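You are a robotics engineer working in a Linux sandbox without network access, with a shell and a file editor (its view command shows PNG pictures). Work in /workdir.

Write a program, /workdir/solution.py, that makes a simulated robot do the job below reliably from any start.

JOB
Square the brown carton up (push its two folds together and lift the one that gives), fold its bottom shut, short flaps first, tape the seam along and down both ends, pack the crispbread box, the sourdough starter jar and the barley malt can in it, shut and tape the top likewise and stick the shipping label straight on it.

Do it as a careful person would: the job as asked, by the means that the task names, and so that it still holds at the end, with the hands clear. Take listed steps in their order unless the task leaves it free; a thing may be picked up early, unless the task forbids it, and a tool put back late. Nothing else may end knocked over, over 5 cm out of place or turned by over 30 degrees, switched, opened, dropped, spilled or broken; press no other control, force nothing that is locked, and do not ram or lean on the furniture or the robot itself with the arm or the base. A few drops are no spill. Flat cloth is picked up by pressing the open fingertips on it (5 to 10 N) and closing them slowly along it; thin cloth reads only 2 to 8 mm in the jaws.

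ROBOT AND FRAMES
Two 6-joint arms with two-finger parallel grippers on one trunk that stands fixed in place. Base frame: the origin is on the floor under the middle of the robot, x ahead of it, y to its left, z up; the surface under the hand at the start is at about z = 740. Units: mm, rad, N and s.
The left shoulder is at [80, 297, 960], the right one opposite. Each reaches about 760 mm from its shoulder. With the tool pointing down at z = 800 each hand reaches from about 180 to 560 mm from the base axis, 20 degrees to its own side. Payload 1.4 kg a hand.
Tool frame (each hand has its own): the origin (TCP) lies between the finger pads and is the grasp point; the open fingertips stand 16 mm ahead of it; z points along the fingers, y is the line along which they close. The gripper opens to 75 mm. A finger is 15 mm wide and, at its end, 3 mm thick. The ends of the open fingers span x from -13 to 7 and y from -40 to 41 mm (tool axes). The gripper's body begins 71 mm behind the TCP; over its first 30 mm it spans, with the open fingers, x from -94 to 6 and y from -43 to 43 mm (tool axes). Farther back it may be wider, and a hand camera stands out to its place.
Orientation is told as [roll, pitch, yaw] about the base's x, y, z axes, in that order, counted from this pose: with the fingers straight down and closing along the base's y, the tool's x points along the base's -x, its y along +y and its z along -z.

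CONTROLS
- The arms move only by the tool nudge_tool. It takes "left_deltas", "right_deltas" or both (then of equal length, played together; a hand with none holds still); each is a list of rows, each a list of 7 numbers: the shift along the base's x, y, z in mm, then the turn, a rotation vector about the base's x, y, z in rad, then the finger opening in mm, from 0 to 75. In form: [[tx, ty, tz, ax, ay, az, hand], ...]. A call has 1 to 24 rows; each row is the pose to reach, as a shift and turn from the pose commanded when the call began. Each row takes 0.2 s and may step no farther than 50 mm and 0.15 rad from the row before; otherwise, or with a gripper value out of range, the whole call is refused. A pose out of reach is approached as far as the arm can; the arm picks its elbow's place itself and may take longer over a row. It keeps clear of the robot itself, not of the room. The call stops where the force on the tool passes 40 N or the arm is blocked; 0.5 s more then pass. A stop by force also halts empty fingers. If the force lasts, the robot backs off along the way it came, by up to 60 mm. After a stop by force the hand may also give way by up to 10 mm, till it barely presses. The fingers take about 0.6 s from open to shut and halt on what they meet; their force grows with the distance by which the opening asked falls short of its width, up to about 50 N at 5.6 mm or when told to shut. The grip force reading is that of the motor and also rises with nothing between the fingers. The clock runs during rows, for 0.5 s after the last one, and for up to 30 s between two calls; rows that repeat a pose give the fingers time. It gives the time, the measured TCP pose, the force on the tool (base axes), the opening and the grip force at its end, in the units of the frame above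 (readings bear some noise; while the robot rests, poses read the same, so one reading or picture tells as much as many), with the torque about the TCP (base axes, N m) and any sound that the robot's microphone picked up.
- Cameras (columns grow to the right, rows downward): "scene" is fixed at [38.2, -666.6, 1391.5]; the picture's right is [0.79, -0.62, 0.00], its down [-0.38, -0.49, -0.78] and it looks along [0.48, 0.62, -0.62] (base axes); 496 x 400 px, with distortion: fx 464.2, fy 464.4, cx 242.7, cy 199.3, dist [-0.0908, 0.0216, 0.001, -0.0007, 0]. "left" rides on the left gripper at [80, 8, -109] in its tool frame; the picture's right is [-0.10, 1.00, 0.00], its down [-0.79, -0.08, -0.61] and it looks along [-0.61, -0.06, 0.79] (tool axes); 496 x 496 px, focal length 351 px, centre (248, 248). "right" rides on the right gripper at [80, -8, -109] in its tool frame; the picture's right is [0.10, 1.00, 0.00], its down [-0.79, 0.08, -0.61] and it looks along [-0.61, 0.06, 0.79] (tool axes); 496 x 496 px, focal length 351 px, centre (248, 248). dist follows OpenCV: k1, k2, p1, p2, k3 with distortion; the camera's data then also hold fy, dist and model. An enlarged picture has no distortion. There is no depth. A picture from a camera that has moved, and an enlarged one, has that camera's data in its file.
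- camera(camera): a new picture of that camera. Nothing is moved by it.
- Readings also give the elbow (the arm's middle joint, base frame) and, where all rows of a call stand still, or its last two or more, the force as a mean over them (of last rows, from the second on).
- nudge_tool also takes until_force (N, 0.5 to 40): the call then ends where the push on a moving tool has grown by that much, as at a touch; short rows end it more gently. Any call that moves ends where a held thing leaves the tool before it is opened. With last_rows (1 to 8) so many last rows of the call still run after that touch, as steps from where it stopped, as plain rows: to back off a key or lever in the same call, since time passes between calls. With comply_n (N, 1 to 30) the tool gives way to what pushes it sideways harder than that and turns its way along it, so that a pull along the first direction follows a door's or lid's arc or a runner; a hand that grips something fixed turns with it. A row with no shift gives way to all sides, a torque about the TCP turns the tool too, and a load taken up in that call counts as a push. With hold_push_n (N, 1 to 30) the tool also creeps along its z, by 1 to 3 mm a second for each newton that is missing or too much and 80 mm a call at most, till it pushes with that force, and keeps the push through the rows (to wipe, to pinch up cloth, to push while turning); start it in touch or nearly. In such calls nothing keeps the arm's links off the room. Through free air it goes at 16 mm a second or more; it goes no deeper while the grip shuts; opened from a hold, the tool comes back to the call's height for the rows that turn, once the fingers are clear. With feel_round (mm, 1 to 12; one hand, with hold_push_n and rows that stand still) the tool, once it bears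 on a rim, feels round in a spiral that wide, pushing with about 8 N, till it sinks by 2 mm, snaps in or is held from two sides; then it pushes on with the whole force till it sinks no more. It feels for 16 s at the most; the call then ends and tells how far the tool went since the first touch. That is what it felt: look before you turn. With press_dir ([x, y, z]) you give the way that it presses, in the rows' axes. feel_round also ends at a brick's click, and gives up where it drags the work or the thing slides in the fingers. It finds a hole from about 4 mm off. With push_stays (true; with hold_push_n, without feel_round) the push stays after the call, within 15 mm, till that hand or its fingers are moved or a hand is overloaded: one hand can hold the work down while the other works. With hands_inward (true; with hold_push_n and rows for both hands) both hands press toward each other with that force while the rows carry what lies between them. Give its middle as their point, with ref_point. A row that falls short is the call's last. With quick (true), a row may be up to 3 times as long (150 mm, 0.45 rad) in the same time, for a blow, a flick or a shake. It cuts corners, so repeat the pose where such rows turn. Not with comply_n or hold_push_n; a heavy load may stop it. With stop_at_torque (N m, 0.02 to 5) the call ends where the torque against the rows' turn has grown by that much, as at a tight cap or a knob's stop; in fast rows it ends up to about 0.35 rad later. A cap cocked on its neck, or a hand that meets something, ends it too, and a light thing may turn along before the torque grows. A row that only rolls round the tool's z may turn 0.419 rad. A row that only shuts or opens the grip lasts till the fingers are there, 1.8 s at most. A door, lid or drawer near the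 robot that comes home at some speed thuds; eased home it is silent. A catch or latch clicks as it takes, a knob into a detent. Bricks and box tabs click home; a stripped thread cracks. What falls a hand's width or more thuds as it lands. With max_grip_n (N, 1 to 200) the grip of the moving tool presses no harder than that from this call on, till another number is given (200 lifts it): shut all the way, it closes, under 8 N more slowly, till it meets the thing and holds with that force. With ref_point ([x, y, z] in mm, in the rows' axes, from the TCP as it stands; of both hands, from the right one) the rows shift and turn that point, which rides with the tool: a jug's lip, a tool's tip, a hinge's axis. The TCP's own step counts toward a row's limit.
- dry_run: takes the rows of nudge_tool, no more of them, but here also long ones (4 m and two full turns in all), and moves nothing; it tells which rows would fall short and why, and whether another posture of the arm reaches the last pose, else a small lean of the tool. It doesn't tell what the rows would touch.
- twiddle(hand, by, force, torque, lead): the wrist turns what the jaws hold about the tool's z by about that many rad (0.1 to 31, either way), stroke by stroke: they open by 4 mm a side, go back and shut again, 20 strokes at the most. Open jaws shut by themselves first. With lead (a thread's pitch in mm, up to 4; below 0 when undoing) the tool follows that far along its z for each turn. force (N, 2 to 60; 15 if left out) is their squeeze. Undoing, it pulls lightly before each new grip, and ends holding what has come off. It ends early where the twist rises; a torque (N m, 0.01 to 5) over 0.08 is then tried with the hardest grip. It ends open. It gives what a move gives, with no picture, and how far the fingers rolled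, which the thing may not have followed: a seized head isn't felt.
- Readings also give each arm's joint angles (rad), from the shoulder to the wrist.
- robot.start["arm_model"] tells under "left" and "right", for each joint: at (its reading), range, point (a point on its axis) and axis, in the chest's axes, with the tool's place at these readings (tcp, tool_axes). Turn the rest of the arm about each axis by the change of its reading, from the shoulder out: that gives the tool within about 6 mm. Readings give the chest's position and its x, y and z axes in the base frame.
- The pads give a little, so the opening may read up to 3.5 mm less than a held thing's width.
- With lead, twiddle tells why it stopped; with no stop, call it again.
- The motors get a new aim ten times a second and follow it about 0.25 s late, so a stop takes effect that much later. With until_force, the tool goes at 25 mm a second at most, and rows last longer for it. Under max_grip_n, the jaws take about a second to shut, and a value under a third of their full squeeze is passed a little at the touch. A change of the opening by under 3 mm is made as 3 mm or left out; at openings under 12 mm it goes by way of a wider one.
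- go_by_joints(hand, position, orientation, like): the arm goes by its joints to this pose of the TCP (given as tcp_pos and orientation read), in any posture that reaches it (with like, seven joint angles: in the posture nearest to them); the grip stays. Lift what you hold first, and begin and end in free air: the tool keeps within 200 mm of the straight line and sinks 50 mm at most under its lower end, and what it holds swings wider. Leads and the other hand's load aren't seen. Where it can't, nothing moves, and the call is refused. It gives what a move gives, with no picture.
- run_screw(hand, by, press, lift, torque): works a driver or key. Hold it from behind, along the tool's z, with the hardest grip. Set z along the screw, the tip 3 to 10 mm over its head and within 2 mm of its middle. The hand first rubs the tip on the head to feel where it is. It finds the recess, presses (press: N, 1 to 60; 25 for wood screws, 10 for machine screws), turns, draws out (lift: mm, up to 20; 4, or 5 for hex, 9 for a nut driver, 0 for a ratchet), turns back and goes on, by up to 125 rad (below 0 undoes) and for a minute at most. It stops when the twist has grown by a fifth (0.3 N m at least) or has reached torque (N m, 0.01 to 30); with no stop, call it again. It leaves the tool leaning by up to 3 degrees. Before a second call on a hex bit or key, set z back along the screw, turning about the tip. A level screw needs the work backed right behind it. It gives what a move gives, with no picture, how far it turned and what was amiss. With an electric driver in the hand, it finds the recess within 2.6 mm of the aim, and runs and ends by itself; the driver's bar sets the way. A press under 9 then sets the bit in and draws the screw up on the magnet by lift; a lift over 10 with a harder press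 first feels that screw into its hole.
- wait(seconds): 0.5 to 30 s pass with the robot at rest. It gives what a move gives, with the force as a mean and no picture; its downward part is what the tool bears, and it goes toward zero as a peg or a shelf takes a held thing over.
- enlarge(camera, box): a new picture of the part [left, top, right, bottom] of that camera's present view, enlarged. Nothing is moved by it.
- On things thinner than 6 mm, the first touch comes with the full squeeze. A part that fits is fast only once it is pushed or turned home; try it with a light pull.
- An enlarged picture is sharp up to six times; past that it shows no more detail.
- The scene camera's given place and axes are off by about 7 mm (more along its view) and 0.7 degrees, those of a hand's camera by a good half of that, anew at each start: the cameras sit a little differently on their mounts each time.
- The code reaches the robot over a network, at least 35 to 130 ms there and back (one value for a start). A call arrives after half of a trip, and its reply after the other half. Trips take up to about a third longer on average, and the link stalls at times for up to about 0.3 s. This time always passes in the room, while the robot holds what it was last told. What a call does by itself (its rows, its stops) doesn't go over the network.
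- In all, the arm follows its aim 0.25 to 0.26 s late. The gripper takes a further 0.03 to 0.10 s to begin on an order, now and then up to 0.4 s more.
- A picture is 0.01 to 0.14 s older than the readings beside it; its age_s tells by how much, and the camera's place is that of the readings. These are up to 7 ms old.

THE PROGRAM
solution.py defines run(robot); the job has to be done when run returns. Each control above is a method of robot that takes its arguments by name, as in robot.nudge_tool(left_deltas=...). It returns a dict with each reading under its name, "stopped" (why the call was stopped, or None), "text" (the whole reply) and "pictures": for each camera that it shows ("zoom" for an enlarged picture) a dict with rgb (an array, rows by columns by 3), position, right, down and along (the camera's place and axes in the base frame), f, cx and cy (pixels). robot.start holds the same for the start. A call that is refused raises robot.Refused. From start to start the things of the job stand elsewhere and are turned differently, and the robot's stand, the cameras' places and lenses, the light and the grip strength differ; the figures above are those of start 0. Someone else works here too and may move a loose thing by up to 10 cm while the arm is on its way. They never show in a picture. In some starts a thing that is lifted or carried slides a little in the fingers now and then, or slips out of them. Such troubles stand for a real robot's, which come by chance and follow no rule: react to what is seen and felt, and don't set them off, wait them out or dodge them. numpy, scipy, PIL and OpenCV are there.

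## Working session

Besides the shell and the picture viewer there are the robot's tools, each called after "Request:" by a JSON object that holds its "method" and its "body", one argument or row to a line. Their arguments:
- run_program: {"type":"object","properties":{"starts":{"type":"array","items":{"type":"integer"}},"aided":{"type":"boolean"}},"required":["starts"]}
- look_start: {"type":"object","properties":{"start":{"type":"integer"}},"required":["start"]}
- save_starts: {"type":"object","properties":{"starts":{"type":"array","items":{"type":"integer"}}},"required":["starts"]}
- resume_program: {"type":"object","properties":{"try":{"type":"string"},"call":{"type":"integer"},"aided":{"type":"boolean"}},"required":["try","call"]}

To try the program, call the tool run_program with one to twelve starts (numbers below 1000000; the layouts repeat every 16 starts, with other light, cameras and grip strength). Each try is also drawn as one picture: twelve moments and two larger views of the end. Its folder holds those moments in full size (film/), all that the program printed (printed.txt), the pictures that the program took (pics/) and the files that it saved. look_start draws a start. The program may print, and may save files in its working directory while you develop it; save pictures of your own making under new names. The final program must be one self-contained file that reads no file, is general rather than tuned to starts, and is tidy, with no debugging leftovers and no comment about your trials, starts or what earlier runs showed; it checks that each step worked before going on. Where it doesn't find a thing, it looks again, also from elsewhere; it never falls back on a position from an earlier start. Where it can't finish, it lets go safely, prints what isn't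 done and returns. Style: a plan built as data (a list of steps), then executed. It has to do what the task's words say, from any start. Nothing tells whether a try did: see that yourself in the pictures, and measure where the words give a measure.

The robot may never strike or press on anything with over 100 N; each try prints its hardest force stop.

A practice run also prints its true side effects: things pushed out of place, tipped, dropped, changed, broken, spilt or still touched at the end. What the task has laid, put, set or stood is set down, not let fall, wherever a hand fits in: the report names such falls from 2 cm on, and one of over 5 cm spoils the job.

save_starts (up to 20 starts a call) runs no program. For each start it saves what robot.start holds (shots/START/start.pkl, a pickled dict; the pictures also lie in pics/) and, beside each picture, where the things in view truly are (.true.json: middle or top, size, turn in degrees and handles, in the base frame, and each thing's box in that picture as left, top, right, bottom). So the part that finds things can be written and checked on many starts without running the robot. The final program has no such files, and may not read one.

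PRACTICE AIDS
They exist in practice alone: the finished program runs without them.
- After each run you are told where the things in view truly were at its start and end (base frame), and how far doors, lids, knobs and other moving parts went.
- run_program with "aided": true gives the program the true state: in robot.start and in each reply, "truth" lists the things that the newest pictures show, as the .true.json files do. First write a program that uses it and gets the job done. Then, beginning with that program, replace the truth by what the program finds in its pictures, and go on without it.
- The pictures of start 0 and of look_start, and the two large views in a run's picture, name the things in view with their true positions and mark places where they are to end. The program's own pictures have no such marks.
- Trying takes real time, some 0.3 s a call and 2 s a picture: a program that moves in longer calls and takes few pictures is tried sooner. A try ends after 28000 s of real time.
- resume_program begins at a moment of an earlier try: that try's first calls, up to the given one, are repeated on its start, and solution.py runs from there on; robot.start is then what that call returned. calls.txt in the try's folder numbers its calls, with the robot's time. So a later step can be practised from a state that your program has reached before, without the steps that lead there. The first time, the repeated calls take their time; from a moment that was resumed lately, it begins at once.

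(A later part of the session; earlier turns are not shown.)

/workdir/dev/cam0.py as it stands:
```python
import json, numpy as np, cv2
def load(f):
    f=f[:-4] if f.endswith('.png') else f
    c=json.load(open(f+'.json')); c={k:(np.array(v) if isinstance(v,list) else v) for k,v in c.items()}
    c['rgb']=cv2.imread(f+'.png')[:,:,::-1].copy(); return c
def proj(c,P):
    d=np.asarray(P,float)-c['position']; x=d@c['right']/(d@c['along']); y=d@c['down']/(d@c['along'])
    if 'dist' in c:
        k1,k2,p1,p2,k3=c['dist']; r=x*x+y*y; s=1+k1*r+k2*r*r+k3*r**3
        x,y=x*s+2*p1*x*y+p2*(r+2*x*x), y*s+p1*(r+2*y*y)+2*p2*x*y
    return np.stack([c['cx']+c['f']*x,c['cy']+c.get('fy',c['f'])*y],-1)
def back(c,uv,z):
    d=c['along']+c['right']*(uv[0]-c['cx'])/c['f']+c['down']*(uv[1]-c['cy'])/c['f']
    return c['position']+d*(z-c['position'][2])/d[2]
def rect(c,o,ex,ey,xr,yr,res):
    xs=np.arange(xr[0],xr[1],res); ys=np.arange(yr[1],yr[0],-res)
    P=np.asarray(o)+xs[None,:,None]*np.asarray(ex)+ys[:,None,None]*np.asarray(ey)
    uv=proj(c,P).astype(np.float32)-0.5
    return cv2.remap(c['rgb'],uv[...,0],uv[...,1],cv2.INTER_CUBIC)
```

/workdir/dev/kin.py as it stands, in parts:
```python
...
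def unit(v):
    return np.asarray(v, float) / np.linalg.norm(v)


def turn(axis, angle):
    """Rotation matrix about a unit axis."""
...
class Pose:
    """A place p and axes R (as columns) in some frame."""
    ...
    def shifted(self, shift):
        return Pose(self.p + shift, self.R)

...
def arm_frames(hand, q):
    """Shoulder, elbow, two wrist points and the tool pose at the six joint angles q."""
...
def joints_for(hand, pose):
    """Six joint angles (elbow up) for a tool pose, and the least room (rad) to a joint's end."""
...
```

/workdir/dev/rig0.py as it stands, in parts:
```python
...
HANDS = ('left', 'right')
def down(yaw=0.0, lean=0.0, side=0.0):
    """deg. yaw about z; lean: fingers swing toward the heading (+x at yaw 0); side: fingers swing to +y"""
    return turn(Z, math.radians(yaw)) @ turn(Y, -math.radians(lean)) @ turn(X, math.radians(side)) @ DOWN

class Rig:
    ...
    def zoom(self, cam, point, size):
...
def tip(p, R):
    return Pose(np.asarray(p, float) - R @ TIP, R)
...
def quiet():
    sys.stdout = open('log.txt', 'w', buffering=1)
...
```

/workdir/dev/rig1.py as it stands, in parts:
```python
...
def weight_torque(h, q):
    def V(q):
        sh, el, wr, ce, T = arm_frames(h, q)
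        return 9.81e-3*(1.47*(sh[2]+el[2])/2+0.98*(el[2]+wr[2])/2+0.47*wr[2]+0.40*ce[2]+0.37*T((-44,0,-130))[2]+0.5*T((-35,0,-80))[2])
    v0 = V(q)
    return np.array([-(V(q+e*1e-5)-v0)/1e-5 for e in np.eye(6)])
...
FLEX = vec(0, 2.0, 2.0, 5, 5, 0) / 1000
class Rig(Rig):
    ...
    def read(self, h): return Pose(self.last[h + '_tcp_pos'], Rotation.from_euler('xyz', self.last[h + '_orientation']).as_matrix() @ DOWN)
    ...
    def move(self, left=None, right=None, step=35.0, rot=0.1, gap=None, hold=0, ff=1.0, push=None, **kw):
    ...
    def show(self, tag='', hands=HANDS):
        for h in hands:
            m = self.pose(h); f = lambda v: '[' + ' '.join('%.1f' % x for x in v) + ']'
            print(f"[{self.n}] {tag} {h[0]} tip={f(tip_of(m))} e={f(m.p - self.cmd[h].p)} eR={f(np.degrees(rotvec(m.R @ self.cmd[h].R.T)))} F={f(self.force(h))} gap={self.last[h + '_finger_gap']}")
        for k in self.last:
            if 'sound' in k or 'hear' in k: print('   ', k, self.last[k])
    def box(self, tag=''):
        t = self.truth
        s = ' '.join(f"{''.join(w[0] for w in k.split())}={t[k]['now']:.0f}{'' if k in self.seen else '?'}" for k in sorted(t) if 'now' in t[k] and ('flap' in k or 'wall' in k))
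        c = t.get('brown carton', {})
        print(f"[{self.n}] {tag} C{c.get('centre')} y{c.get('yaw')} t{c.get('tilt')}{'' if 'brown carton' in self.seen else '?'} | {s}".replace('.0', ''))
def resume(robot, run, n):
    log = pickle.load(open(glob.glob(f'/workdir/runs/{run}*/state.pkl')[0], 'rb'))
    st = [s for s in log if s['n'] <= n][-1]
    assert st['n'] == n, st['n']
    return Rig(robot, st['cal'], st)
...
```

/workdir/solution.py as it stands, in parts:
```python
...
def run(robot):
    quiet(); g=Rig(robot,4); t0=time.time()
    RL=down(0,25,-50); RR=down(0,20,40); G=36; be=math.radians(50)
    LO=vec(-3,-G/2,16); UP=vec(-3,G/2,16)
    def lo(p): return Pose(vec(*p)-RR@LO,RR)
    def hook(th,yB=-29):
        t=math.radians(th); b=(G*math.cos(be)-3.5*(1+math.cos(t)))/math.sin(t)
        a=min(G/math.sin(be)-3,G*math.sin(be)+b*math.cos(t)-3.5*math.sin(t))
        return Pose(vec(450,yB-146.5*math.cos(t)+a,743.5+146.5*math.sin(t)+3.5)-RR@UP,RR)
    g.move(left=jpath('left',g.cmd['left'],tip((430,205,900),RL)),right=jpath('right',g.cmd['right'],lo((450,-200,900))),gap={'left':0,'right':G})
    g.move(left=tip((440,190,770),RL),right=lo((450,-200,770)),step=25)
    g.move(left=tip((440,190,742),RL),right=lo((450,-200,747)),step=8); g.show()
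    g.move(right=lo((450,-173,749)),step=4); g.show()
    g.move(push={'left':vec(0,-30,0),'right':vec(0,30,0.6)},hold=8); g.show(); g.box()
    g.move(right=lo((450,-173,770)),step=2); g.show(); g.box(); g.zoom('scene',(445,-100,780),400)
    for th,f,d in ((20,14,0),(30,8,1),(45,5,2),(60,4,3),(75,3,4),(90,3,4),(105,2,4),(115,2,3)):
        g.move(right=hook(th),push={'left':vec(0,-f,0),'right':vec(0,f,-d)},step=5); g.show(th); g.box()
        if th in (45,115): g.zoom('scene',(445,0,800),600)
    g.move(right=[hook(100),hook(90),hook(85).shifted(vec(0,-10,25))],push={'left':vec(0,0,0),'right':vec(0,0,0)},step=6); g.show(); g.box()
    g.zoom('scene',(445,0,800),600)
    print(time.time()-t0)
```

View /workdir/tmp/a.png

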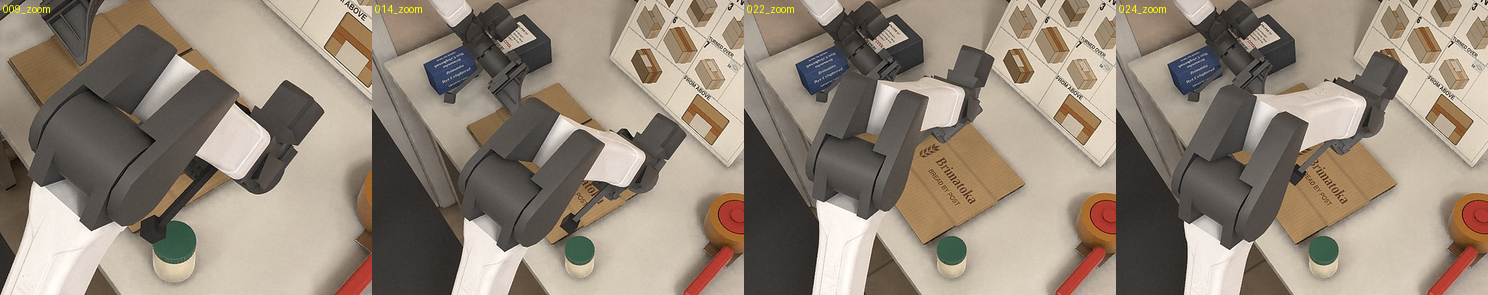

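```bash
cd /workdir; cat > tmp/ov.py <<'E'
import sys,pickle,glob; sys.path.insert(0,'dev')
from rig1 import *
import cam0
def boxe(lo,hi):
    c=[vec(x,y,z) for x in (lo[0],hi[0]) for y in (lo[1],hi[1]) for z in (lo[2],hi[2])]
    return [(c[i],c[j]) for i in range(8) for j in range(i) if bin(i^j).count('1')==1]
def draw(run,f,n,hands):
    L=pickle.load(open(f'runs/{run}/state.pkl','rb')); s=[x for x in L if x['n']==n][-1]
    c=cam0.load(f'runs/{run}/pics/{f}'); im=cv2.resize(c['rgb'],None,fx=1.5,fy=1.5,interpolation=cv2.INTER_CUBIC); im=(255*(im/255.)**0.6).astype(np.uint8)
    cal=pickle.load(open('dev/cal_4.pkl','rb'))
    for h in hands:
        q=np.delete(s['last'][h+'_joint angles'],2); q=q+cal[h][:6]/1000+FLEX*weight_torque(h,q); sh,el,wr,ce,T=arm_frames(h,q); g=s['last'][h+'_finger_gap']/2
        E=[(T(a),T(b)) for a,b in boxe((-94,-43,-101),(6,43,-71))+boxe((70,-2+0*SIDE[h]-10,-122),(95,10,-100))]+[(T((-3,k*g,16)),T((-3,k*g,-71))) for k in(1,-1)]+[(sh,el),(el,wr),(wr,ce),(ce,T((-44,0,-71)))]
        for a,b in E:
            u,v=(cam0.proj(c,[a,b])*1.5).astype(int); cv2.line(im,tuple(map(int,u)),tuple(map(int,v)),(0,255,0),1,cv2.LINE_AA)
        for p,r in ((ce,30),(wr,30),(el,45),(T((-44,0,-125)),29)):
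            u=cam0.proj(c,p)*1.5; cv2.circle(im,(int(u[0]),int(u[1])),int(r*1.5*c['f']/((p-c['position'])@c['along'])),(255,255,0),1,cv2.LINE_AA)
    return im
A=[draw('021_start4','009_zoom',7,HANDS),draw('021_start4','014_zoom',11,HANDS),draw('016_start4','022_zoom',17,['right']),draw('016_start4','027_zoom',21,['right'])]
cv2.imwrite('tmp/a.png',np.vstack([np.hstack(A[:2]),np.hstack(A[2:])])[:,:,::-1])
L=pickle.load(open('runs/021_start4/state.pkl','rb')); s=[x for x in L if x['n']==3][-1]
q=np.delete(s['last']['left_joint angles'],2); cal=pickle.load(open('dev/cal_4.pkl','rb')); T=arm_frames('left',q+cal['left'][:6]/1000+FLEX*weight_torque('left',q))[-1]
for p in ((-94,43,-71),(-94,43,-101),(6,43,-71),(-94,0,-71),(-44,29,-166),(-73,29,-166),(-73,0,-166)): print(p,T(p))
E
python3 tmp/ov.py
```

```text
(-94, 43, -71) [511.22 284.31 811.24]
(-94, 43, -101) [503.09 307.4  828.58]
(6, 43, -71) [420.41 283.74 769.38]
(-94, 0, -71) [497.5  256.86 841.37]
(-44, 29, -166) [435.59 348.22 855.01]
(-73, 29, -166) [461.92 348.38 867.15]
(-73, 0, -166) [452.67 329.87 887.47]
```

View /workdir/tmp/a.png

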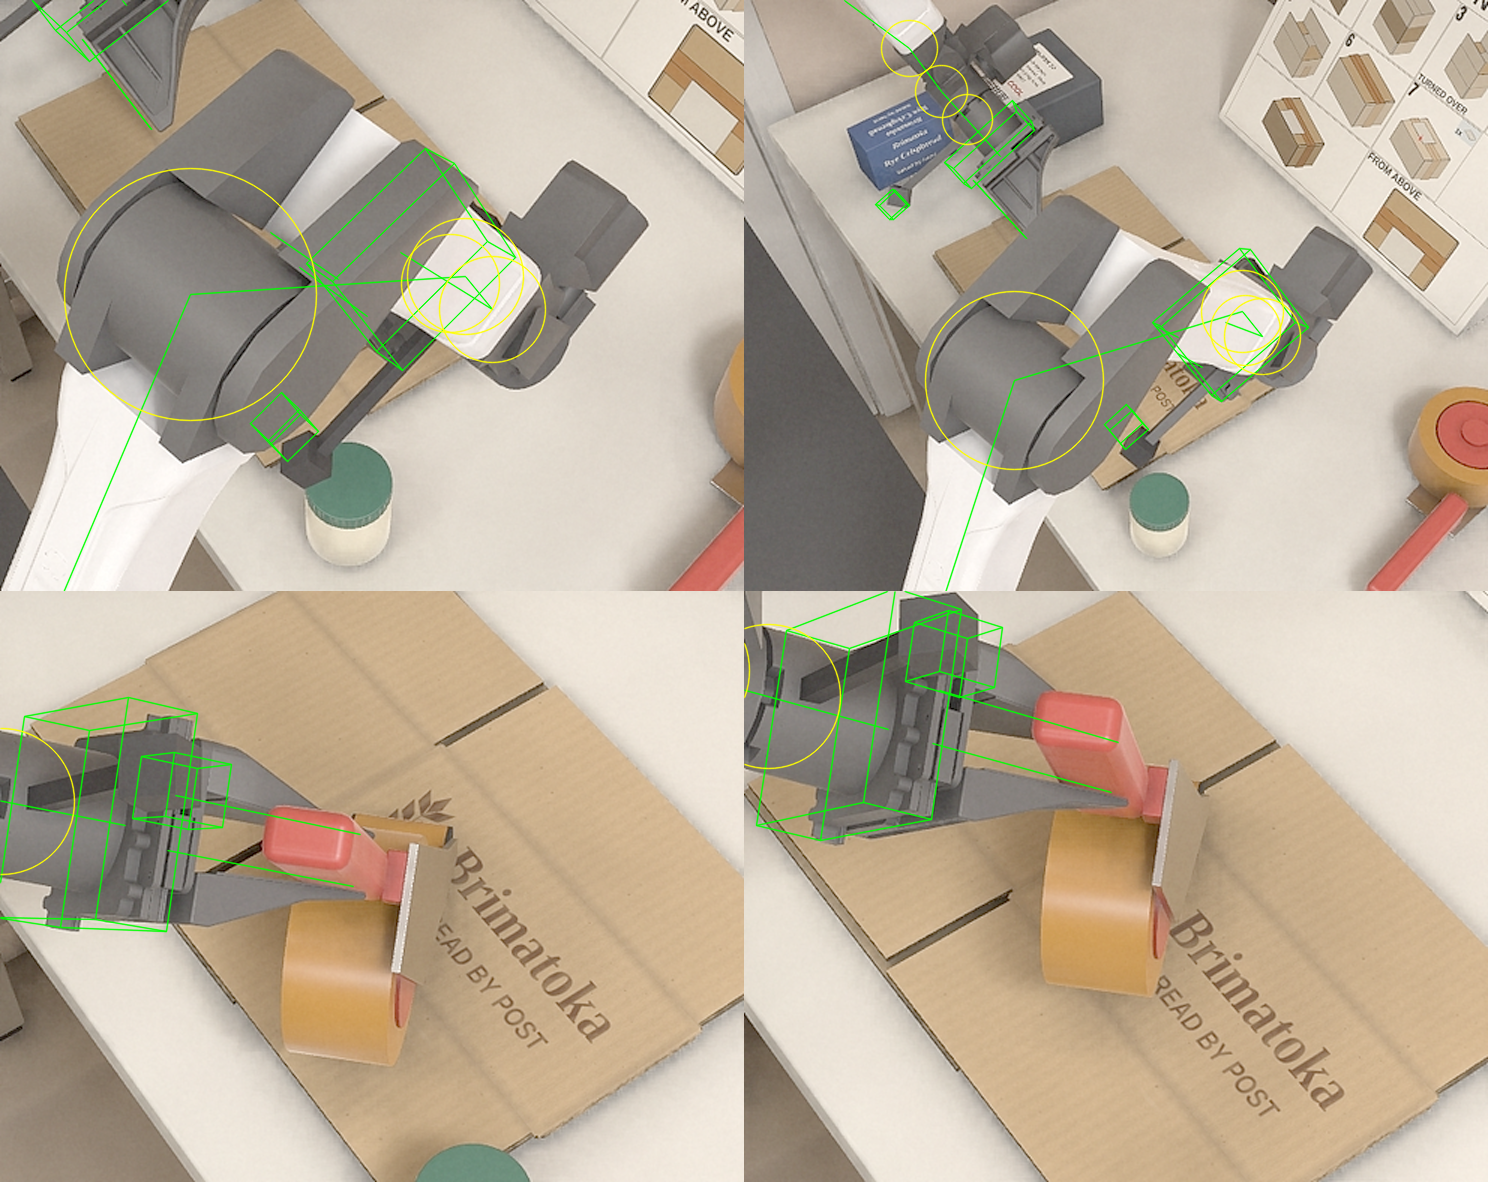

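```bash
cd /workdir; cat > dev/lay.py <<'E'
import json,glob,numpy as np,cv2,math
def layout(s):
    T={}
    for f in glob.glob(f'/workdir/shots/{s}/pics/*.true.json'):
        for t in json.load(open(f))['things']: T[t['name'].replace('brown carton ','')]=t
    return T
def carton(T):
    for k in ('back wall','left wall','right wall'):
        if k in T:
            a=np.array(T[k]['axis'][:2]); a=a/np.linalg.norm(a); ey=-a; ex=np.array([ey[1],-ey[0]])
            c=np.array(T[k]['centre'][:2])-ex*{'back wall':75,'left wall':-110,'right wall':110}[k]
            return c,math.degrees(math.atan2(ex[1],ex[0]))
if __name__=='__main__':
    W=np.full((4*280,4*380,3),255,np.uint8)
    for s in range(16):
        T=layout(s); im=W[s//4*280:s//4*280+280,s%4*380:s%4*380+380]
        P=lambda p:(int(190-p[1]*0.3),int(290-p[0]*0.3))
        def rect(c,sz,yaw,col):
            a=math.radians(yaw); e=np.array([[math.cos(a),math.sin(a)],[-math.sin(a),math.cos(a)]])
            cv2.polylines(im,[np.array([P(np.array(c[:2])+i*e[0]*sz[0]/2+j*e[1]*sz[1]/2) for i,j in((1,1),(1,-1),(-1,-1),(-1,1))])],True,col,1,cv2.LINE_AA)
        for x in range(200,901,100): cv2.line(im,P((x,600)),P((x,-600)),(225,225,225))
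        for y in range(-600,601,100): cv2.line(im,P((100,y)),P((900,y)),(225,225,225) if y else (170,170,170))
        c,yaw=carton(T); rect(c,(370,251),yaw,(30,110,170)); a=math.radians(yaw); cv2.circle(im,P(c+185*np.array([math.cos(a),math.sin(a)])),3,(30,110,170),-1)
        for k,col in (('crispbread box',(200,50,0)),('label feeder',(0,0,0)),('shipping label',(130,130,130)),('red tape gun',(0,0,255))):
            if k in T: rect(T[k]['centre'],T[k]['size'],T[k]['yaw'],col)
        for k,col in (('sourdough starter jar',(0,150,0)),('barley malt can',(0,0,160))):
            if k in T: cv2.circle(im,P(T[k]['centre']),8,col,-1)
        cv2.putText(im,f'{s} c={c.round()} yaw {yaw:.0f}',(5,14),0,0.45,(0,0,0)); cv2.rectangle(im,(0,0),(379,279),(0,0,0))
        print(s,[k for k in T if 'flap' not in k and 'wall' not in k and k not in ('crispbread box','label feeder','shipping label','red tape gun','sourdough starter jar','barley malt can','inside','brown carton')])
    cv2.imwrite('/workdir/tmp/a.png',W)
E
python3 dev/lay.py
```

```text
0 []
1 []
2 []
3 []
4 ['bakery door lever']
5 []
6 []
7 []
8 []
9 []
10 []Traceback (most recent call last):
  File "/workdir/dev/lay.py", line 23, in <module>
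    c,yaw=carton(T); rect(c,(370,251),yaw,(30,110,170)); a=math.radians(yaw); cv2.circle(im,P(c+185*np.array([math.cos(a),math.sin(a)])),3,(30,110,170),-1)
    ^^^^^
TypeError: cannot unpack non-iterable NoneType object
```

View /workdir/tmp/a.png

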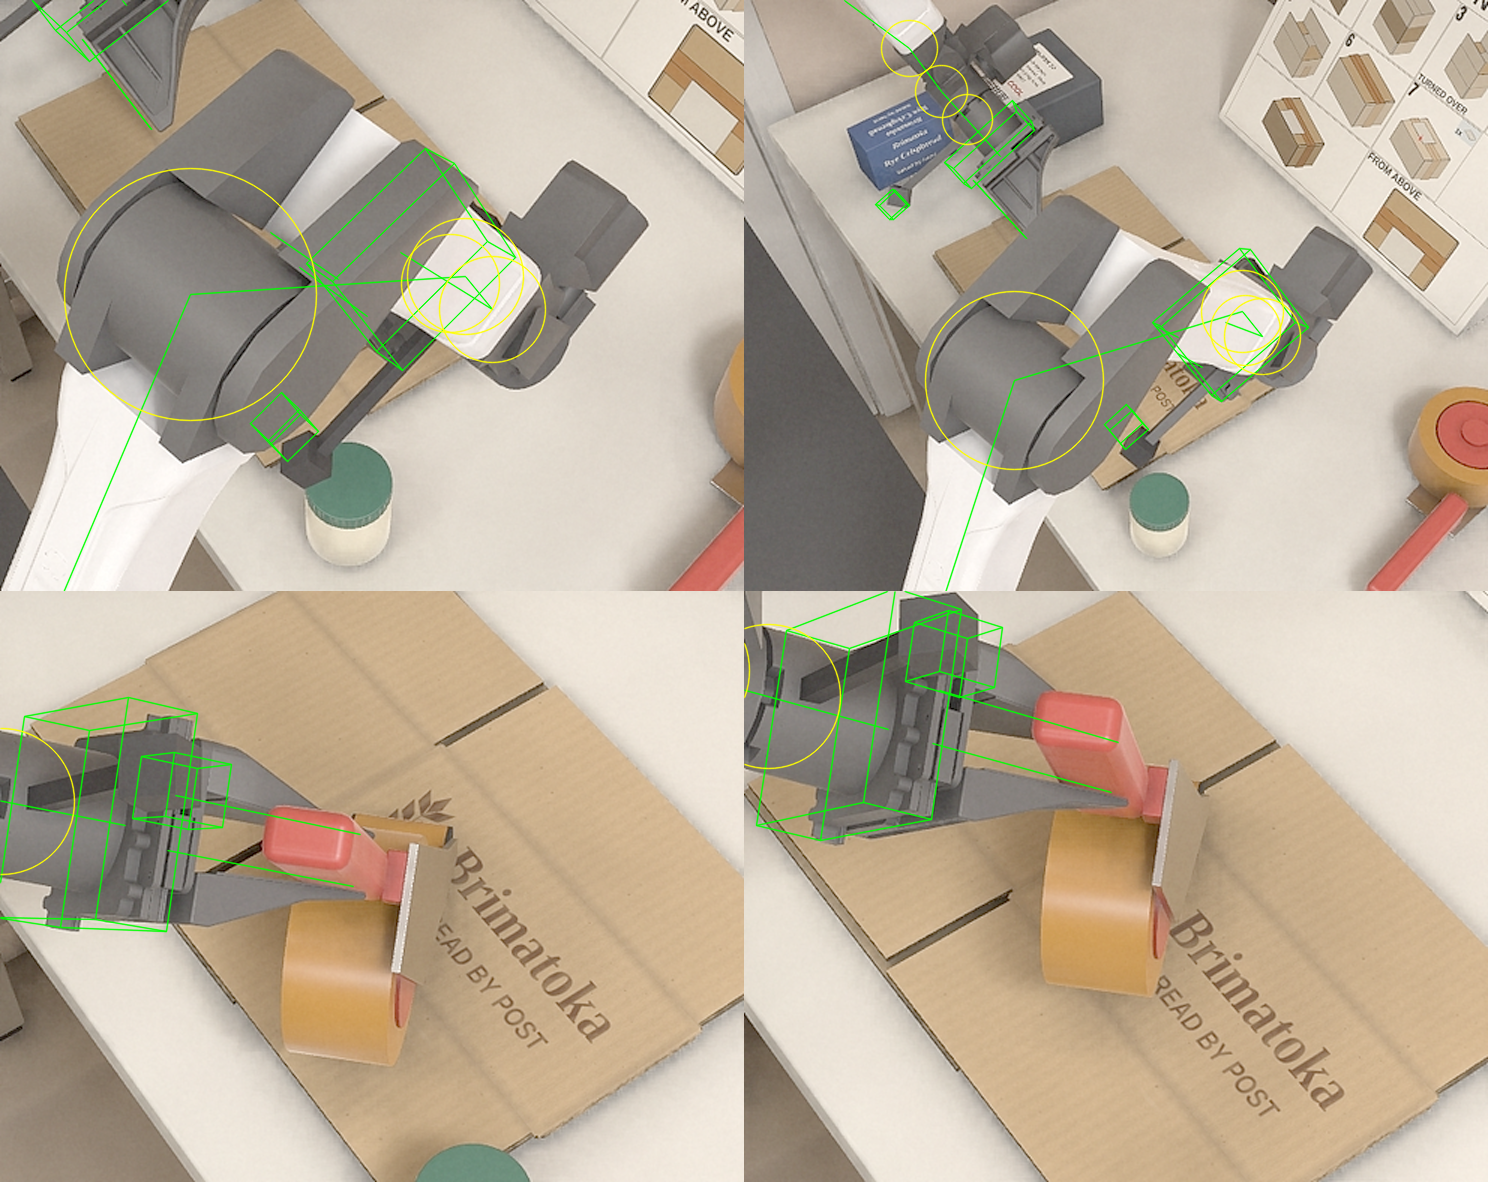

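```bash
cd /workdir; rm -f tmp/a.png; python3 - <<'E'
s=open('dev/lay.py').read()
s=s.replace("if __name__","""    for k in ('inside','brown carton'):
        if k in T:
            a=math.radians(T[k]['yaw']); ex=np.array([math.cos(a),math.sin(a)]); ey=np.array([-ex[1],ex[0]])
            return np.array(T[k].get('top',T[k].get('centre'))[:2])+75*ex+45*ey*(k=='inside'),T[k]['yaw']
    return np.zeros(2),0
if __name__""").replace("        print(s,","        0 and print(s,")
open('dev/lay.py','w').write(s)
E
python3 dev/lay.py
```

```text
(no output)
```

View /workdir/tmp/a.png

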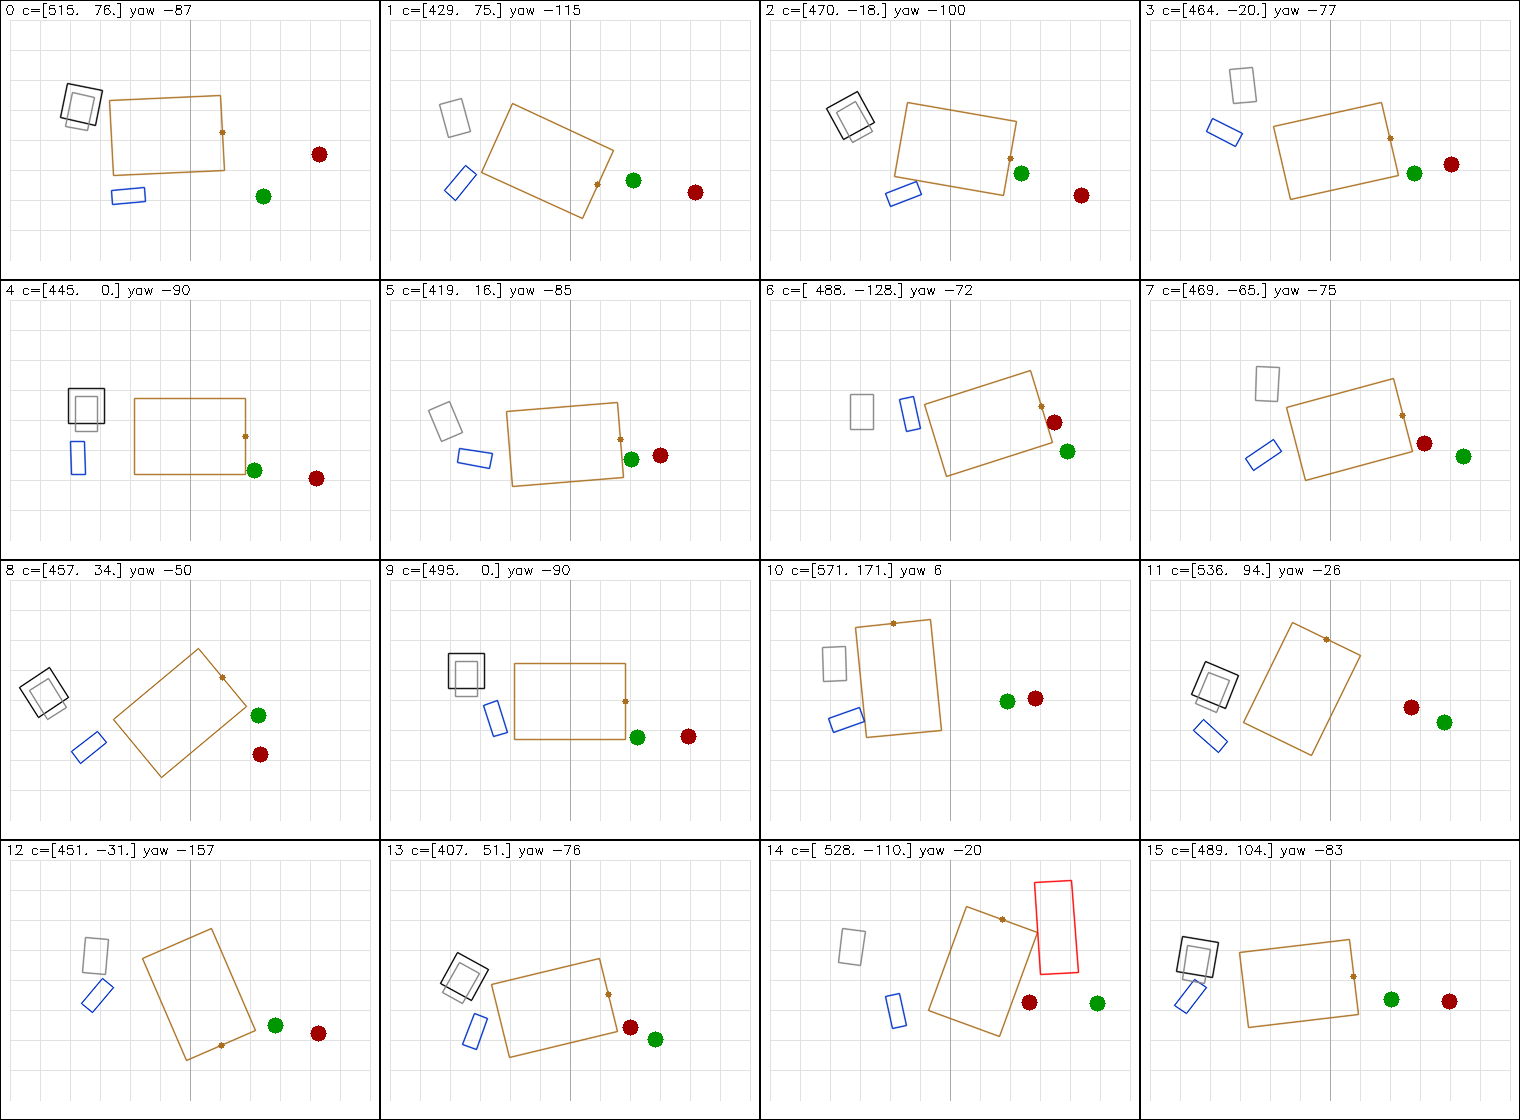

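```bash
cd /workdir; rm -f tmp/a.png; python3 - <<'E'
s=open('solution.py').read()
s=s.replace("RL=down(0,25,-50); RR=down(0,20,40); G=36; be=math.radians(50)","RL=down(0,20,-25); RR=down(0,8,30); G=40; be=math.radians(60)")
s=s.replace("((20,14,0),(30,8,1),(45,5,2),(60,4,3),(75,3,4),(90,3,4),(105,2,4),(115,2,3))","((20,14,0),(30,8,1),(45,5,2),(60,4,3),(75,3,4),(88,3,5),(105,2,5),(115,2,4))")
s=s.replace("g.move(right=hook(th),push={'left':vec(0,-f,0),","if th==105: g.move(left=tip((440,215,770),RL),push={'left':vec(0,0,0)},step=10); g.move(left=tip((420,260,900),RL)); g.box()\n        g.move(right=hook(th),push={'left':vec(0,-f*(th<100),0),")
s=s.replace("g.show(); g.box(); g.zoom('scene',(445,-100,780),400)","g.show(); g.box()\n    if g.truth['left wall']['now']<5: return")
open('solution.py','w').write(s)
E
dev/mock
```

```text
Traceback (most recent call last):
  File "/workdir/dev/mock", line 29, in <module>
    runpy.run_path('/workdir/solution.py')['run'](r); sys.stdout=so
    ~~~~~~~~~~~~~~~~~~~~~~~~~~~~~~~~~~~~~~~~~~~~~^^^
  File "/workdir/solution.py", line 18, in run
    if g.truth['left wall']['now']<5: return
       ~~~~~~~^^^^^^^^^^^^^
KeyError: 'left wall'
```

Request:
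{"method": "run_program", "body": {
  "starts": [4],
  "aided": true
}}

```text
start 4: the program ran to its end; ended at 36 s after 20 calls; force stops 0; side effects: pk carton back is still touched; picture: runs/022_start4/film.png
truly, at the start (base frame, mm): crispbread box middle [374.0, 374.0, 773.0], turned -178.0 degrees; brown carton inside top [400.0, 75.0, 818.0], turned -90.0 degrees; sourdough starter jar middle [333.0, -216.0, 776.0], turned -179.0 degrees; barley malt can middle [304.0, -420.0, 775.0], turned 76.0 degrees; shipping label middle [520.0, 345.0, 815.0], turned -90.0 degrees; brown carton back bottom flap middle [356.0, -75.0, 751.0], turned to 0.0 degrees (shut 90.0, open 0.0); brown carton front bottom flap middle [356.0, 75.0, 742.0], turned to 0.0 degrees (shut 90.0, open 0.0); brown carton back wall middle [445.0, -75.0, 751.0], turned to 178.0 degrees (shut 90.0, open 0.0); brown carton left bottom flap middle [360.0, 110.0, 748.0], turned to 0.0 degrees (shut 90.0, open 0.0); brown carton left wall middle [445.0, 110.0, 748.0], turned to 2.0 degrees (shut 90.0, open 0.0); brown carton back top flap middle [534.0, -75.0, 751.0], turned to 0.0 degrees (shut 90.0, open 0.0); brown carton left top flap middle [530.0, 110.0, 748.0], turned to 0.0 degrees (shut 90.0, open 0.0); brown carton front top flap middle [534.0, 75.0, 742.0], turned to 0.0 degrees (shut 90.0, open 0.0); label feeder middle [546.0, 345.0, 777.0], turned -90.0 degrees; bakery door lever middle [139.0, 586.0, 1021.0], turned to -0.0 degrees (shut 0.0, open 40.0)
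truly, at the end (base frame, mm): brown carton middle [445.0, 76.0, 742.0], turned -90.0 degrees; crispbread box middle [374.0, 374.0, 773.0], turned -178.0 degrees; brown carton inside top [401.0, 76.0, 818.0], turned -90.0 degrees; sourdough starter jar middle [333.0, -216.0, 776.0], turned -179.0 degrees; barley malt can middle [304.0, -420.0, 775.0], turned 76.0 degrees; shipping label middle [520.0, 345.0, 815.0], turned -90.0 degrees; brown carton right wall middle [445.0, -45.0, 818.0], turned to 83.4 degrees (shut 90.0, open 0.0); brown carton back wall middle [445.0, 58.0, 894.0], turned to 96.6 degrees (shut 90.0, open 0.0); brown carton right bottom flap middle [360.0, -45.0, 818.0], turned to -0.0 degrees (shut 90.0, open 0.0); brown carton back bottom flap middle [357.0, 58.0, 894.0], turned to 0.0 degrees (shut 90.0, open 0.0); brown carton left wall middle [445.0, 179.0, 818.0], turned to 83.4 degrees (shut 90.0, open 0.0); brown carton left bottom flap middle [360.0, 179.0, 818.0], turned to 0.0 degrees (shut 90.0, open 0.0); brown carton right top flap middle [530.0, -45.0, 818.0], turned to -0.0 degrees (shut 90.0, open 0.0); brown carton back top flap middle [534.0, 58.0, 894.0], turned to 0.0 degrees (shut 90.0, open 0.0); brown carton left top flap middle [530.0, 179.0, 818.0], turned to 0.0 degrees (shut 90.0, open 0.0); label feeder middle [546.0, 345.0, 777.0], turned -90.0 degrees
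truly, parts that move: brown carton back bottom flap turns from 90 (shut) to 0 (open) degrees: 0 at the start, 0 to 0 on the way, 0 at the end; brown carton front bottom flap turns from 90 (shut) to 0 (open) degrees: 0 at the start, 0 to 0 on the way, 0 at the end; brown carton back wall turns from 90 (shut) to 0 (open) degrees: 178 at the start, 62 to 178 on the way, 96.6 at the end; brown carton left bottom flap turns from 90 (shut) to 0 (open) degrees: 0 at the start, 0 to 0 on the way, 0 at the end; brown carton left wall turns from 90 (shut) to 0 (open) degrees: 2 at the start, 2 to 118 on the way, 83.4 at the end; brown carton back top flap turns from 90 (shut) to 0 (open) degrees: 0 at the start, 0 to 0 on the way, 0 at the end; brown carton left top flap turns from 90 (shut) to 0 (open) degrees: 0 at the start, 0 to 0 on the way, 0 at the end; brown carton front top flap turns from 90 (shut) to 0 (open) degrees: 0 at the start, 0 to 0 on the way, 0 at the end
```

```bash
cd /workdir; dev/l; dev/mont.py last c=4 s=0.75
```

```text
/workdir/runs/022_start4
[3]  l tip=[438.0 191.5 742.2] e=[-2.0 1.4 0.2] eR=[-0.0 0.6 1.0] F=[0.9 1.1 2.4] gap=0.0
[3]  r tip=[448.9 -183.7 759.0] e=[0.2 -1.1 2.1] eR=[0.1 -0.7 0.4] F=[-0.7 0.3 3.0] gap=39.9
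[4]  l tip=[438.8 191.3 742.5] e=[-1.3 1.2 0.5] eR=[-0.1 0.4 0.9] F=[0.3 1.2 2.2] gap=0.0
[4]  r tip=[448.4 -158.8 758.3] e=[-0.3 -3.0 -0.6] eR=[-0.3 -0.1 -0.6] F=[0.3 -1.5 -1.6] gap=39.9
[5]  l tip=[439.5 179.0 745.2] e=[-0.5 -10.6 2.9] eR=[-1.7 -0.1 0.1] F=[1.3 27.4 3.1] gap=0.0
[5]  r tip=[448.4 -148.9 761.2] e=[-0.3 6.5 2.1] eR=[1.1 -0.4 0.3] F=[-0.8 -28.4 -0.7] gap=42.3
[5]  CNone yNone tNone? | bbf=0 btf=0 bw=178 fbf=0 ftf=0 lbf=0 ltf=0 lw=2
[6]  l tip=[439.6 178.8 745.1] e=[-0.4 -10.8 2.9] eR=[-1.7 -0.2 0.1] F=[1.0 26.9 3.4] gap=0.0
[6]  r tip=[449.3 -147.5 781.9] e=[0.8 7.9 1.8] eR=[1.0 -0.1 0.5] F=[-0.8 -27.2 -0.1] gap=42.0
[6]  CNone yNone tNone? | bbf=0 btf=0 bw=170 fbf=0 ftf=0 lbf=0 ltf=0 lw=10
[7] 20 l tip=[438.6 184.5 743.4] e=[-1.4 -5.4 1.3] eR=[-0.9 0.2 0.3] F=[-0.1 13.5 4.2] gap=0.0
[7] 20 r tip=[451.5 -149.9 782.8] e=[0.1 -8.8 -4.2] eR=[-1.3 0.2 -0.6] F=[-1.0 -15.1 -2.8] gap=41.1
[7]  CNone yNone tNone? | bbf=0 btf=0 bw=169 fbf=0 ftf=0 lbf=0 ltf=0 lw=11
[8] 30 l tip=[438.7 186.5 742.8] e=[-1.3 -3.4 0.7] eR=[-0.6 0.3 0.5] F=[0.6 8.1 4.6] gap=0.0
[8] 30 r tip=[450.8 -147.5 796.0] e=[-0.6 -16.6 -13.8] eR=[-3.6 0.8 -1.1] F=[-0.1 -12.1 -2.4] gap=40.8
[8]  CNone yNone tNone? | bbf=0 btf=0 bw=163 fbf=0 ftf=0 lbf=0 ltf=0 lw=17
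[9] 45 l tip=[438.8 187.9 742.6] e=[-1.2 -2.1 0.6] eR=[-0.4 0.3 0.7] F=[0.1 5.2 4.3] gap=0.0
[9] 45 r tip=[450.0 -135.4 825.1] e=[-1.3 -27.2 -14.7] eR=[-5.6 1.2 -2.0] F=[0.4 -10.8 0.4] gap=40.8
[9]  CNone yNone tNone? | bbf=0 btf=0 bw=151 fbf=0 ftf=0 lbf=0 ltf=0 lw=29
[11] 60 l tip=[438.9 188.4 742.5] e=[-1.1 -1.6 0.5] eR=[-0.4 0.4 1.0] F=[-0.1 5.3 6.4] gap=0.0
[11] 60 r tip=[449.7 -113.3 854.6] e=[-1.7 -32.1 -8.4] eR=[-6.7 0.9 -2.4] F=[-1.1 -11.6 4.1] gap=40.8
[11]  CNone yNone tNone? | bbf=0 btf=0 bw=136 fbf=0 ftf=0 lbf=0 ltf=0 lw=44 rbf=-0 rw=44
[12] 75 l tip=[438.8 189.4 742.3] e=[-1.2 -0.7 0.3] eR=[-0.3 0.4 1.2] F=[-3.4 4.2 6.0] gap=0.0
[12] 75 r tip=[449.9 -82.6 878.7] e=[-1.5 -32.0 1.0] eR=[-6.4 1.4 -2.9] F=[-5.2 -11.3 10.8] gap=40.5
[12]  CNone yNone tNone? | bbf=0 btf=0 bw=120 fbf=0 ftf=0 lbf=0 ltf=0 lw=60 rbf=-0 rw=60
[13] 88 l tip=[438.8 189.3 742.3] e=[-1.2 -0.8 0.3] eR=[-0.3 0.4 1.2] F=[-2.9 4.5 5.6] gap=0.0
[13] 88 r tip=[449.2 -22.6 901.2] e=[-2.4 -2.7 17.8] eR=[-0.4 -0.1 -1.2] F=[-4.8 -5.8 10.8] gap=39.6
[13]  CNone yNone tNone? | bbf=0 btf=0 bw=94 fbf=0 ftf=0 lbf=0 ltf=0 lw=86 rbf=-0 rw=86
[15]  CNone yNone tNone? | bbf=0 btf=0 bw=91 fbf=0 ftf=0 lbf=0 ltf=0 lw=89 rbf=-0 rw=89
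[16] 105 l tip=[417.9 259.0 899.8] e=[-2.0 -0.8 -0.2] eR=[-0.4 -0.0 -0.7] F=[0.4 -1.0 -2.8] gap=0.0
[16] 105 r tip=[457.1 34.6 896.1] e=[5.3 15.4 16.7] eR=[4.3 -2.2 0.4] F=[-5.8 -3.3 6.5] gap=39.6
[16]  CNone yNone tNone? | bbf=0 btf=0 bw=71 fbf=0 ftf=0 lbf=0 ltf=0 lw=109 rbf=-0 rw=109
[17] 115 l tip=[418.0 259.2 900.1] e=[-1.9 -0.7 0.0] eR=[-0.4 -0.1 -0.6] F=[-0.4 -0.8 -2.0] gap=0.0
[17] 115 r tip=[456.9 56.9 887.2] e=[5.1 17.3 16.5] eR=[4.2 -2.3 0.5] F=[-4.9 -3.1 4.4] gap=39.6
[17]  CNone yNone tNone? | bbf=0 btf=0 bw=62 fbf=0 ftf=0 lbf=0 ltf=0 lw=118 rbf=-0 rw=118
[19]  l tip=[418.4 259.5 900.9] e=[-1.5 -0.4 0.8] eR=[-0.4 -0.1 -0.6] F=[-0.4 -0.6 -1.5] gap=0.0
[19]  r tip=[445.3 -32.0 903.4] e=[-5.4 4.2 -4.6] eR=[1.2 2.1 1.0] F=[0.0 0.8 -2.8] gap=39.9
[19]  CNone yNone tNone? | bbf=0 btf=0 bw=97 fbf=0 ftf=0? lbf=0 ltf=0 lw=83 rbf=-0 rtf=-0 rw=83
69.25532174110413
/workdir/runs/022_start4 3 (1116, 295)
```

```bash
cd /workdir
cat > tmp/t2.py <<'E'
import sys; sys.path.insert(0,'dev')
from rig1 import *
# cone motion about y: hand axis at 'side' from the x-z plane, roll r about tool z
def R(h,pitch,side,roll): return down(0,pitch,-SIDE[h]*side)@turn(Z,math.radians(roll)*SIDE[h])
for side in (40,55,70):
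 for roll in (0,90,-90):
  for cx,cz in ((400,880),(450,880),(450,830)):
    ok=[p for p in range(-120,121,5) if min(joints_for(h,tip((cx,SIDE[h]*113,cz),R(h,p,side,roll)))[1] for h in HANDS)>0.08]
    print(side,roll,cx,cz,(ok[0],ok[-1],len(ok)) if ok else None, 'cam dir',R('left',0,side,roll)[:,0].round(1))
E
python3 tmp/t2.py
```

```text
40 0 400 880 (-25, 75, 21) cam dir [-1.  0.  0.]
40 0 450 880 (-15, 80, 20) cam dir [-1.  0.  0.]
40 0 450 830 (-20, 70, 19) cam dir [-1.  0.  0.]
40 90 400 880 (-25, 70, 20) cam dir [-0.   0.8 -0.6]
40 90 450 880 (-20, 70, 19) cam dir [-0.   0.8 -0.6]
40 90 450 830 (-25, 65, 19) cam dir [-0.   0.8 -0.6]
40 -90 400 880 (-35, 70, 22) cam dir [-0.  -0.8  0.6]
40 -90 450 880 (-25, 75, 21) cam dir [-0.  -0.8  0.6]
40 -90 450 830 (-30, 65, 20) cam dir [-0.  -0.8  0.6]
55 0 400 880 (-35, 75, 23) cam dir [-1.  0.  0.]
55 0 450 880 (-25, 80, 22) cam dir [-1.  0.  0.]
55 0 450 830 (-30, 75, 22) cam dir [-1.  0.  0.]
55 90 400 880 (-35, 65, 21) cam dir [-0.   0.6 -0.8]
55 90 450 880 (-25, 70, 20) cam dir [-0.   0.6 -0.8]
55 90 450 830 (-30, 65, 20) cam dir [-0.   0.6 -0.8]
55 -90 400 880 (-40, 70, 23) cam dir [-0.  -0.6  0.8]
55 -90 450 880 (-30, 75, 22) cam dir [-0.  -0.6  0.8]
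55 -90 450 830 (-35, 70, 22) cam dir [-0.  -0.6  0.8]
70 0 400 880 (-40, 80, 25) cam dir [-1.  0.  0.]
70 0 450 880 (-30, 85, 24) cam dir [-1.  0.  0.]
70 0 450 830 (-35, 75, 23) cam dir [-1.  0.  0.]
70 90 400 880 (-40, 65, 22) cam dir [-0.   0.3 -0.9]
70 90 450 880 (-30, 75, 22) cam dir [-0.   0.3 -0.9]
70 90 450 830 (-35, 65, 21) cam dir [-0.   0.3 -0.9]
70 -90 400 880 (-50, 75, 26) cam dir [-0.  -0.3  0.9]
70 -90 450 880 (-40, 85, 26) cam dir [-0.  -0.3  0.9]
70 -90 450 830 (-45, 80, 26) cam dir [-0.  -0.3  0.9]
```

```bash
cd /workdir; rm -f tmp/a.png; sed -i 's/^        s.start=start; s.r=dict(start); s.r.pop(.truth.,None); s.t=0/        s.start=start; s.r=dict(start); s.r.pop("truth",None); s.t=0\n        if not m: sys.path.insert(0,"\/workdir\/dev"); import json; s.r["truth"]=[t for f in glob.glob(f"\/workdir\/shots\/{k[1] if k else 4}\/pics\/*.true.json") for t in json.load(open(f))["things"]]/' dev/mock
cat >> dev/rig1.py <<'E'
def frame(g):
    """carton frame from the truth: origin at the tube's middle, x left->right wall, y bottom->top, z front->back"""
    t=g.truth; k=[k for k in ('back wall','left wall','right wall') if k in g.seen]
    if not k: return None
    ey=-unit(t[k[0]]['axis']); ex=None
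    for f,sg in (('back bottom flap',1),('front bottom flap',-1),('back top flap',-1),('front top flap',1)):
        if f in g.seen: ex=sg*unit(t[f]['axis'])
    if ex is None: return None
    ex=unit(ex-ey*(ex@ey)); R=np.column_stack([ex,ey,np.cross(ex,ey)])
    a=math.radians(t[k[0]]['now'] if k[0]!='back wall' else 180-t[k[0]]['now'])
    off={'back wall':vec(75*math.cos(a),0,75*math.sin(a)+1.75),'left wall':vec(-111.75,0,0),'right wall':vec(111.75,0,0)}[k[0]]
    return Pose(vec(*t[k[0]]['centre'])-R@off,R)
def fr(g,tag=''):
    F=frame(g); g.box(tag)
    if F: print('    mid',F.p.round(1),'ex',F.R[:,0].round(3),'ey',F.R[:,1].round(3))
    return F
E
cat > solution.py <<'E'
import sys; sys.path.insert(0,'/workdir/dev')
from rig1 import *
def run(robot):
    quiet(); g=resume(robot,'022',17); t0=time.time()
    RR=down(0,8,30); G=40; be=math.radians(60); UP=vec(-3,G/2,16)
    def hook(th,yB=-29):
        t=math.radians(th); b=(G*math.cos(be)-3.5*(1+math.cos(t)))/math.sin(t)
        a=min(G/math.sin(be)-3,G*math.sin(be)+b*math.cos(t)-3.5*math.sin(t))
        return Pose(vec(450,yB-146.5*math.cos(t)+a,743.5+146.5*math.sin(t)+3.5)-RR@UP,RR)
    g.move(right=hook(123),step=5); g.box()
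    g.move(right=[hook(110).shifted(Z*8),hook(95).shifted(Z*12),hook(88).shifted(vec(0,-15,50))],push={'right':vec(0,0,0)},step=8); fr(g)
    def P(h,p,pitch,out): return tip(vec(p[0],76+SIDE[h]*(113.5+out),p[1]),down(0,pitch,-SIDE[h]*35))
    def both(*a): return {h:P(h,*a) for h in HANDS}
    g.move(**both((410,930),40,25),gap={'right':0}); fr(g)
    g.move(**both((410,819),40,15),step=20); g.show(); fr(g)
    g.move(**both((410,819),40,0),push={'left':vec(0,-5,0),'right':vec(0,5,0)},step=4,hold=2); g.show(); fr(g); g.zoom('scene',(445,70,830),600)
    for k,(x,z,p) in enumerate(((410,850,30),(415,890,10),(425,925,-10),(430,930,-22))):
        g.move(**both((x,z),p,0),step=8); g.show(); fr(g)
    g.zoom('scene',(445,70,830),600)
    g.move(**both((430,898),-22,0),step=5); g.show(); fr(g)
    g.move(**both((430,900),-15,25),push={'left':vec(0,0,0),'right':vec(0,0,0)},step=5); fr(g); g.zoom('scene',(445,70,830),600)
    print(time.time()-t0)
E
dev/mock
```

```text
mock ok, sim s 21
  !! out of reach left -0.23 q [0.01 0.98 0.77 1.77 0.96 0.01]
  !! out of reach right -0.158 q [0.33 1.07 0.59 1.62 0.87 0.4 ]
  !! out of reach left -0.21 q [0.01 0.98 0.9  1.64 0.96 0.01]
  !! out of reach right -0.078 q [0.33 1.04 0.76 1.47 0.87 0.4 ]
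  !! out of reach left -0.019 q [-0.04  0.86  1.07  1.51  0.97 -0.05]
```

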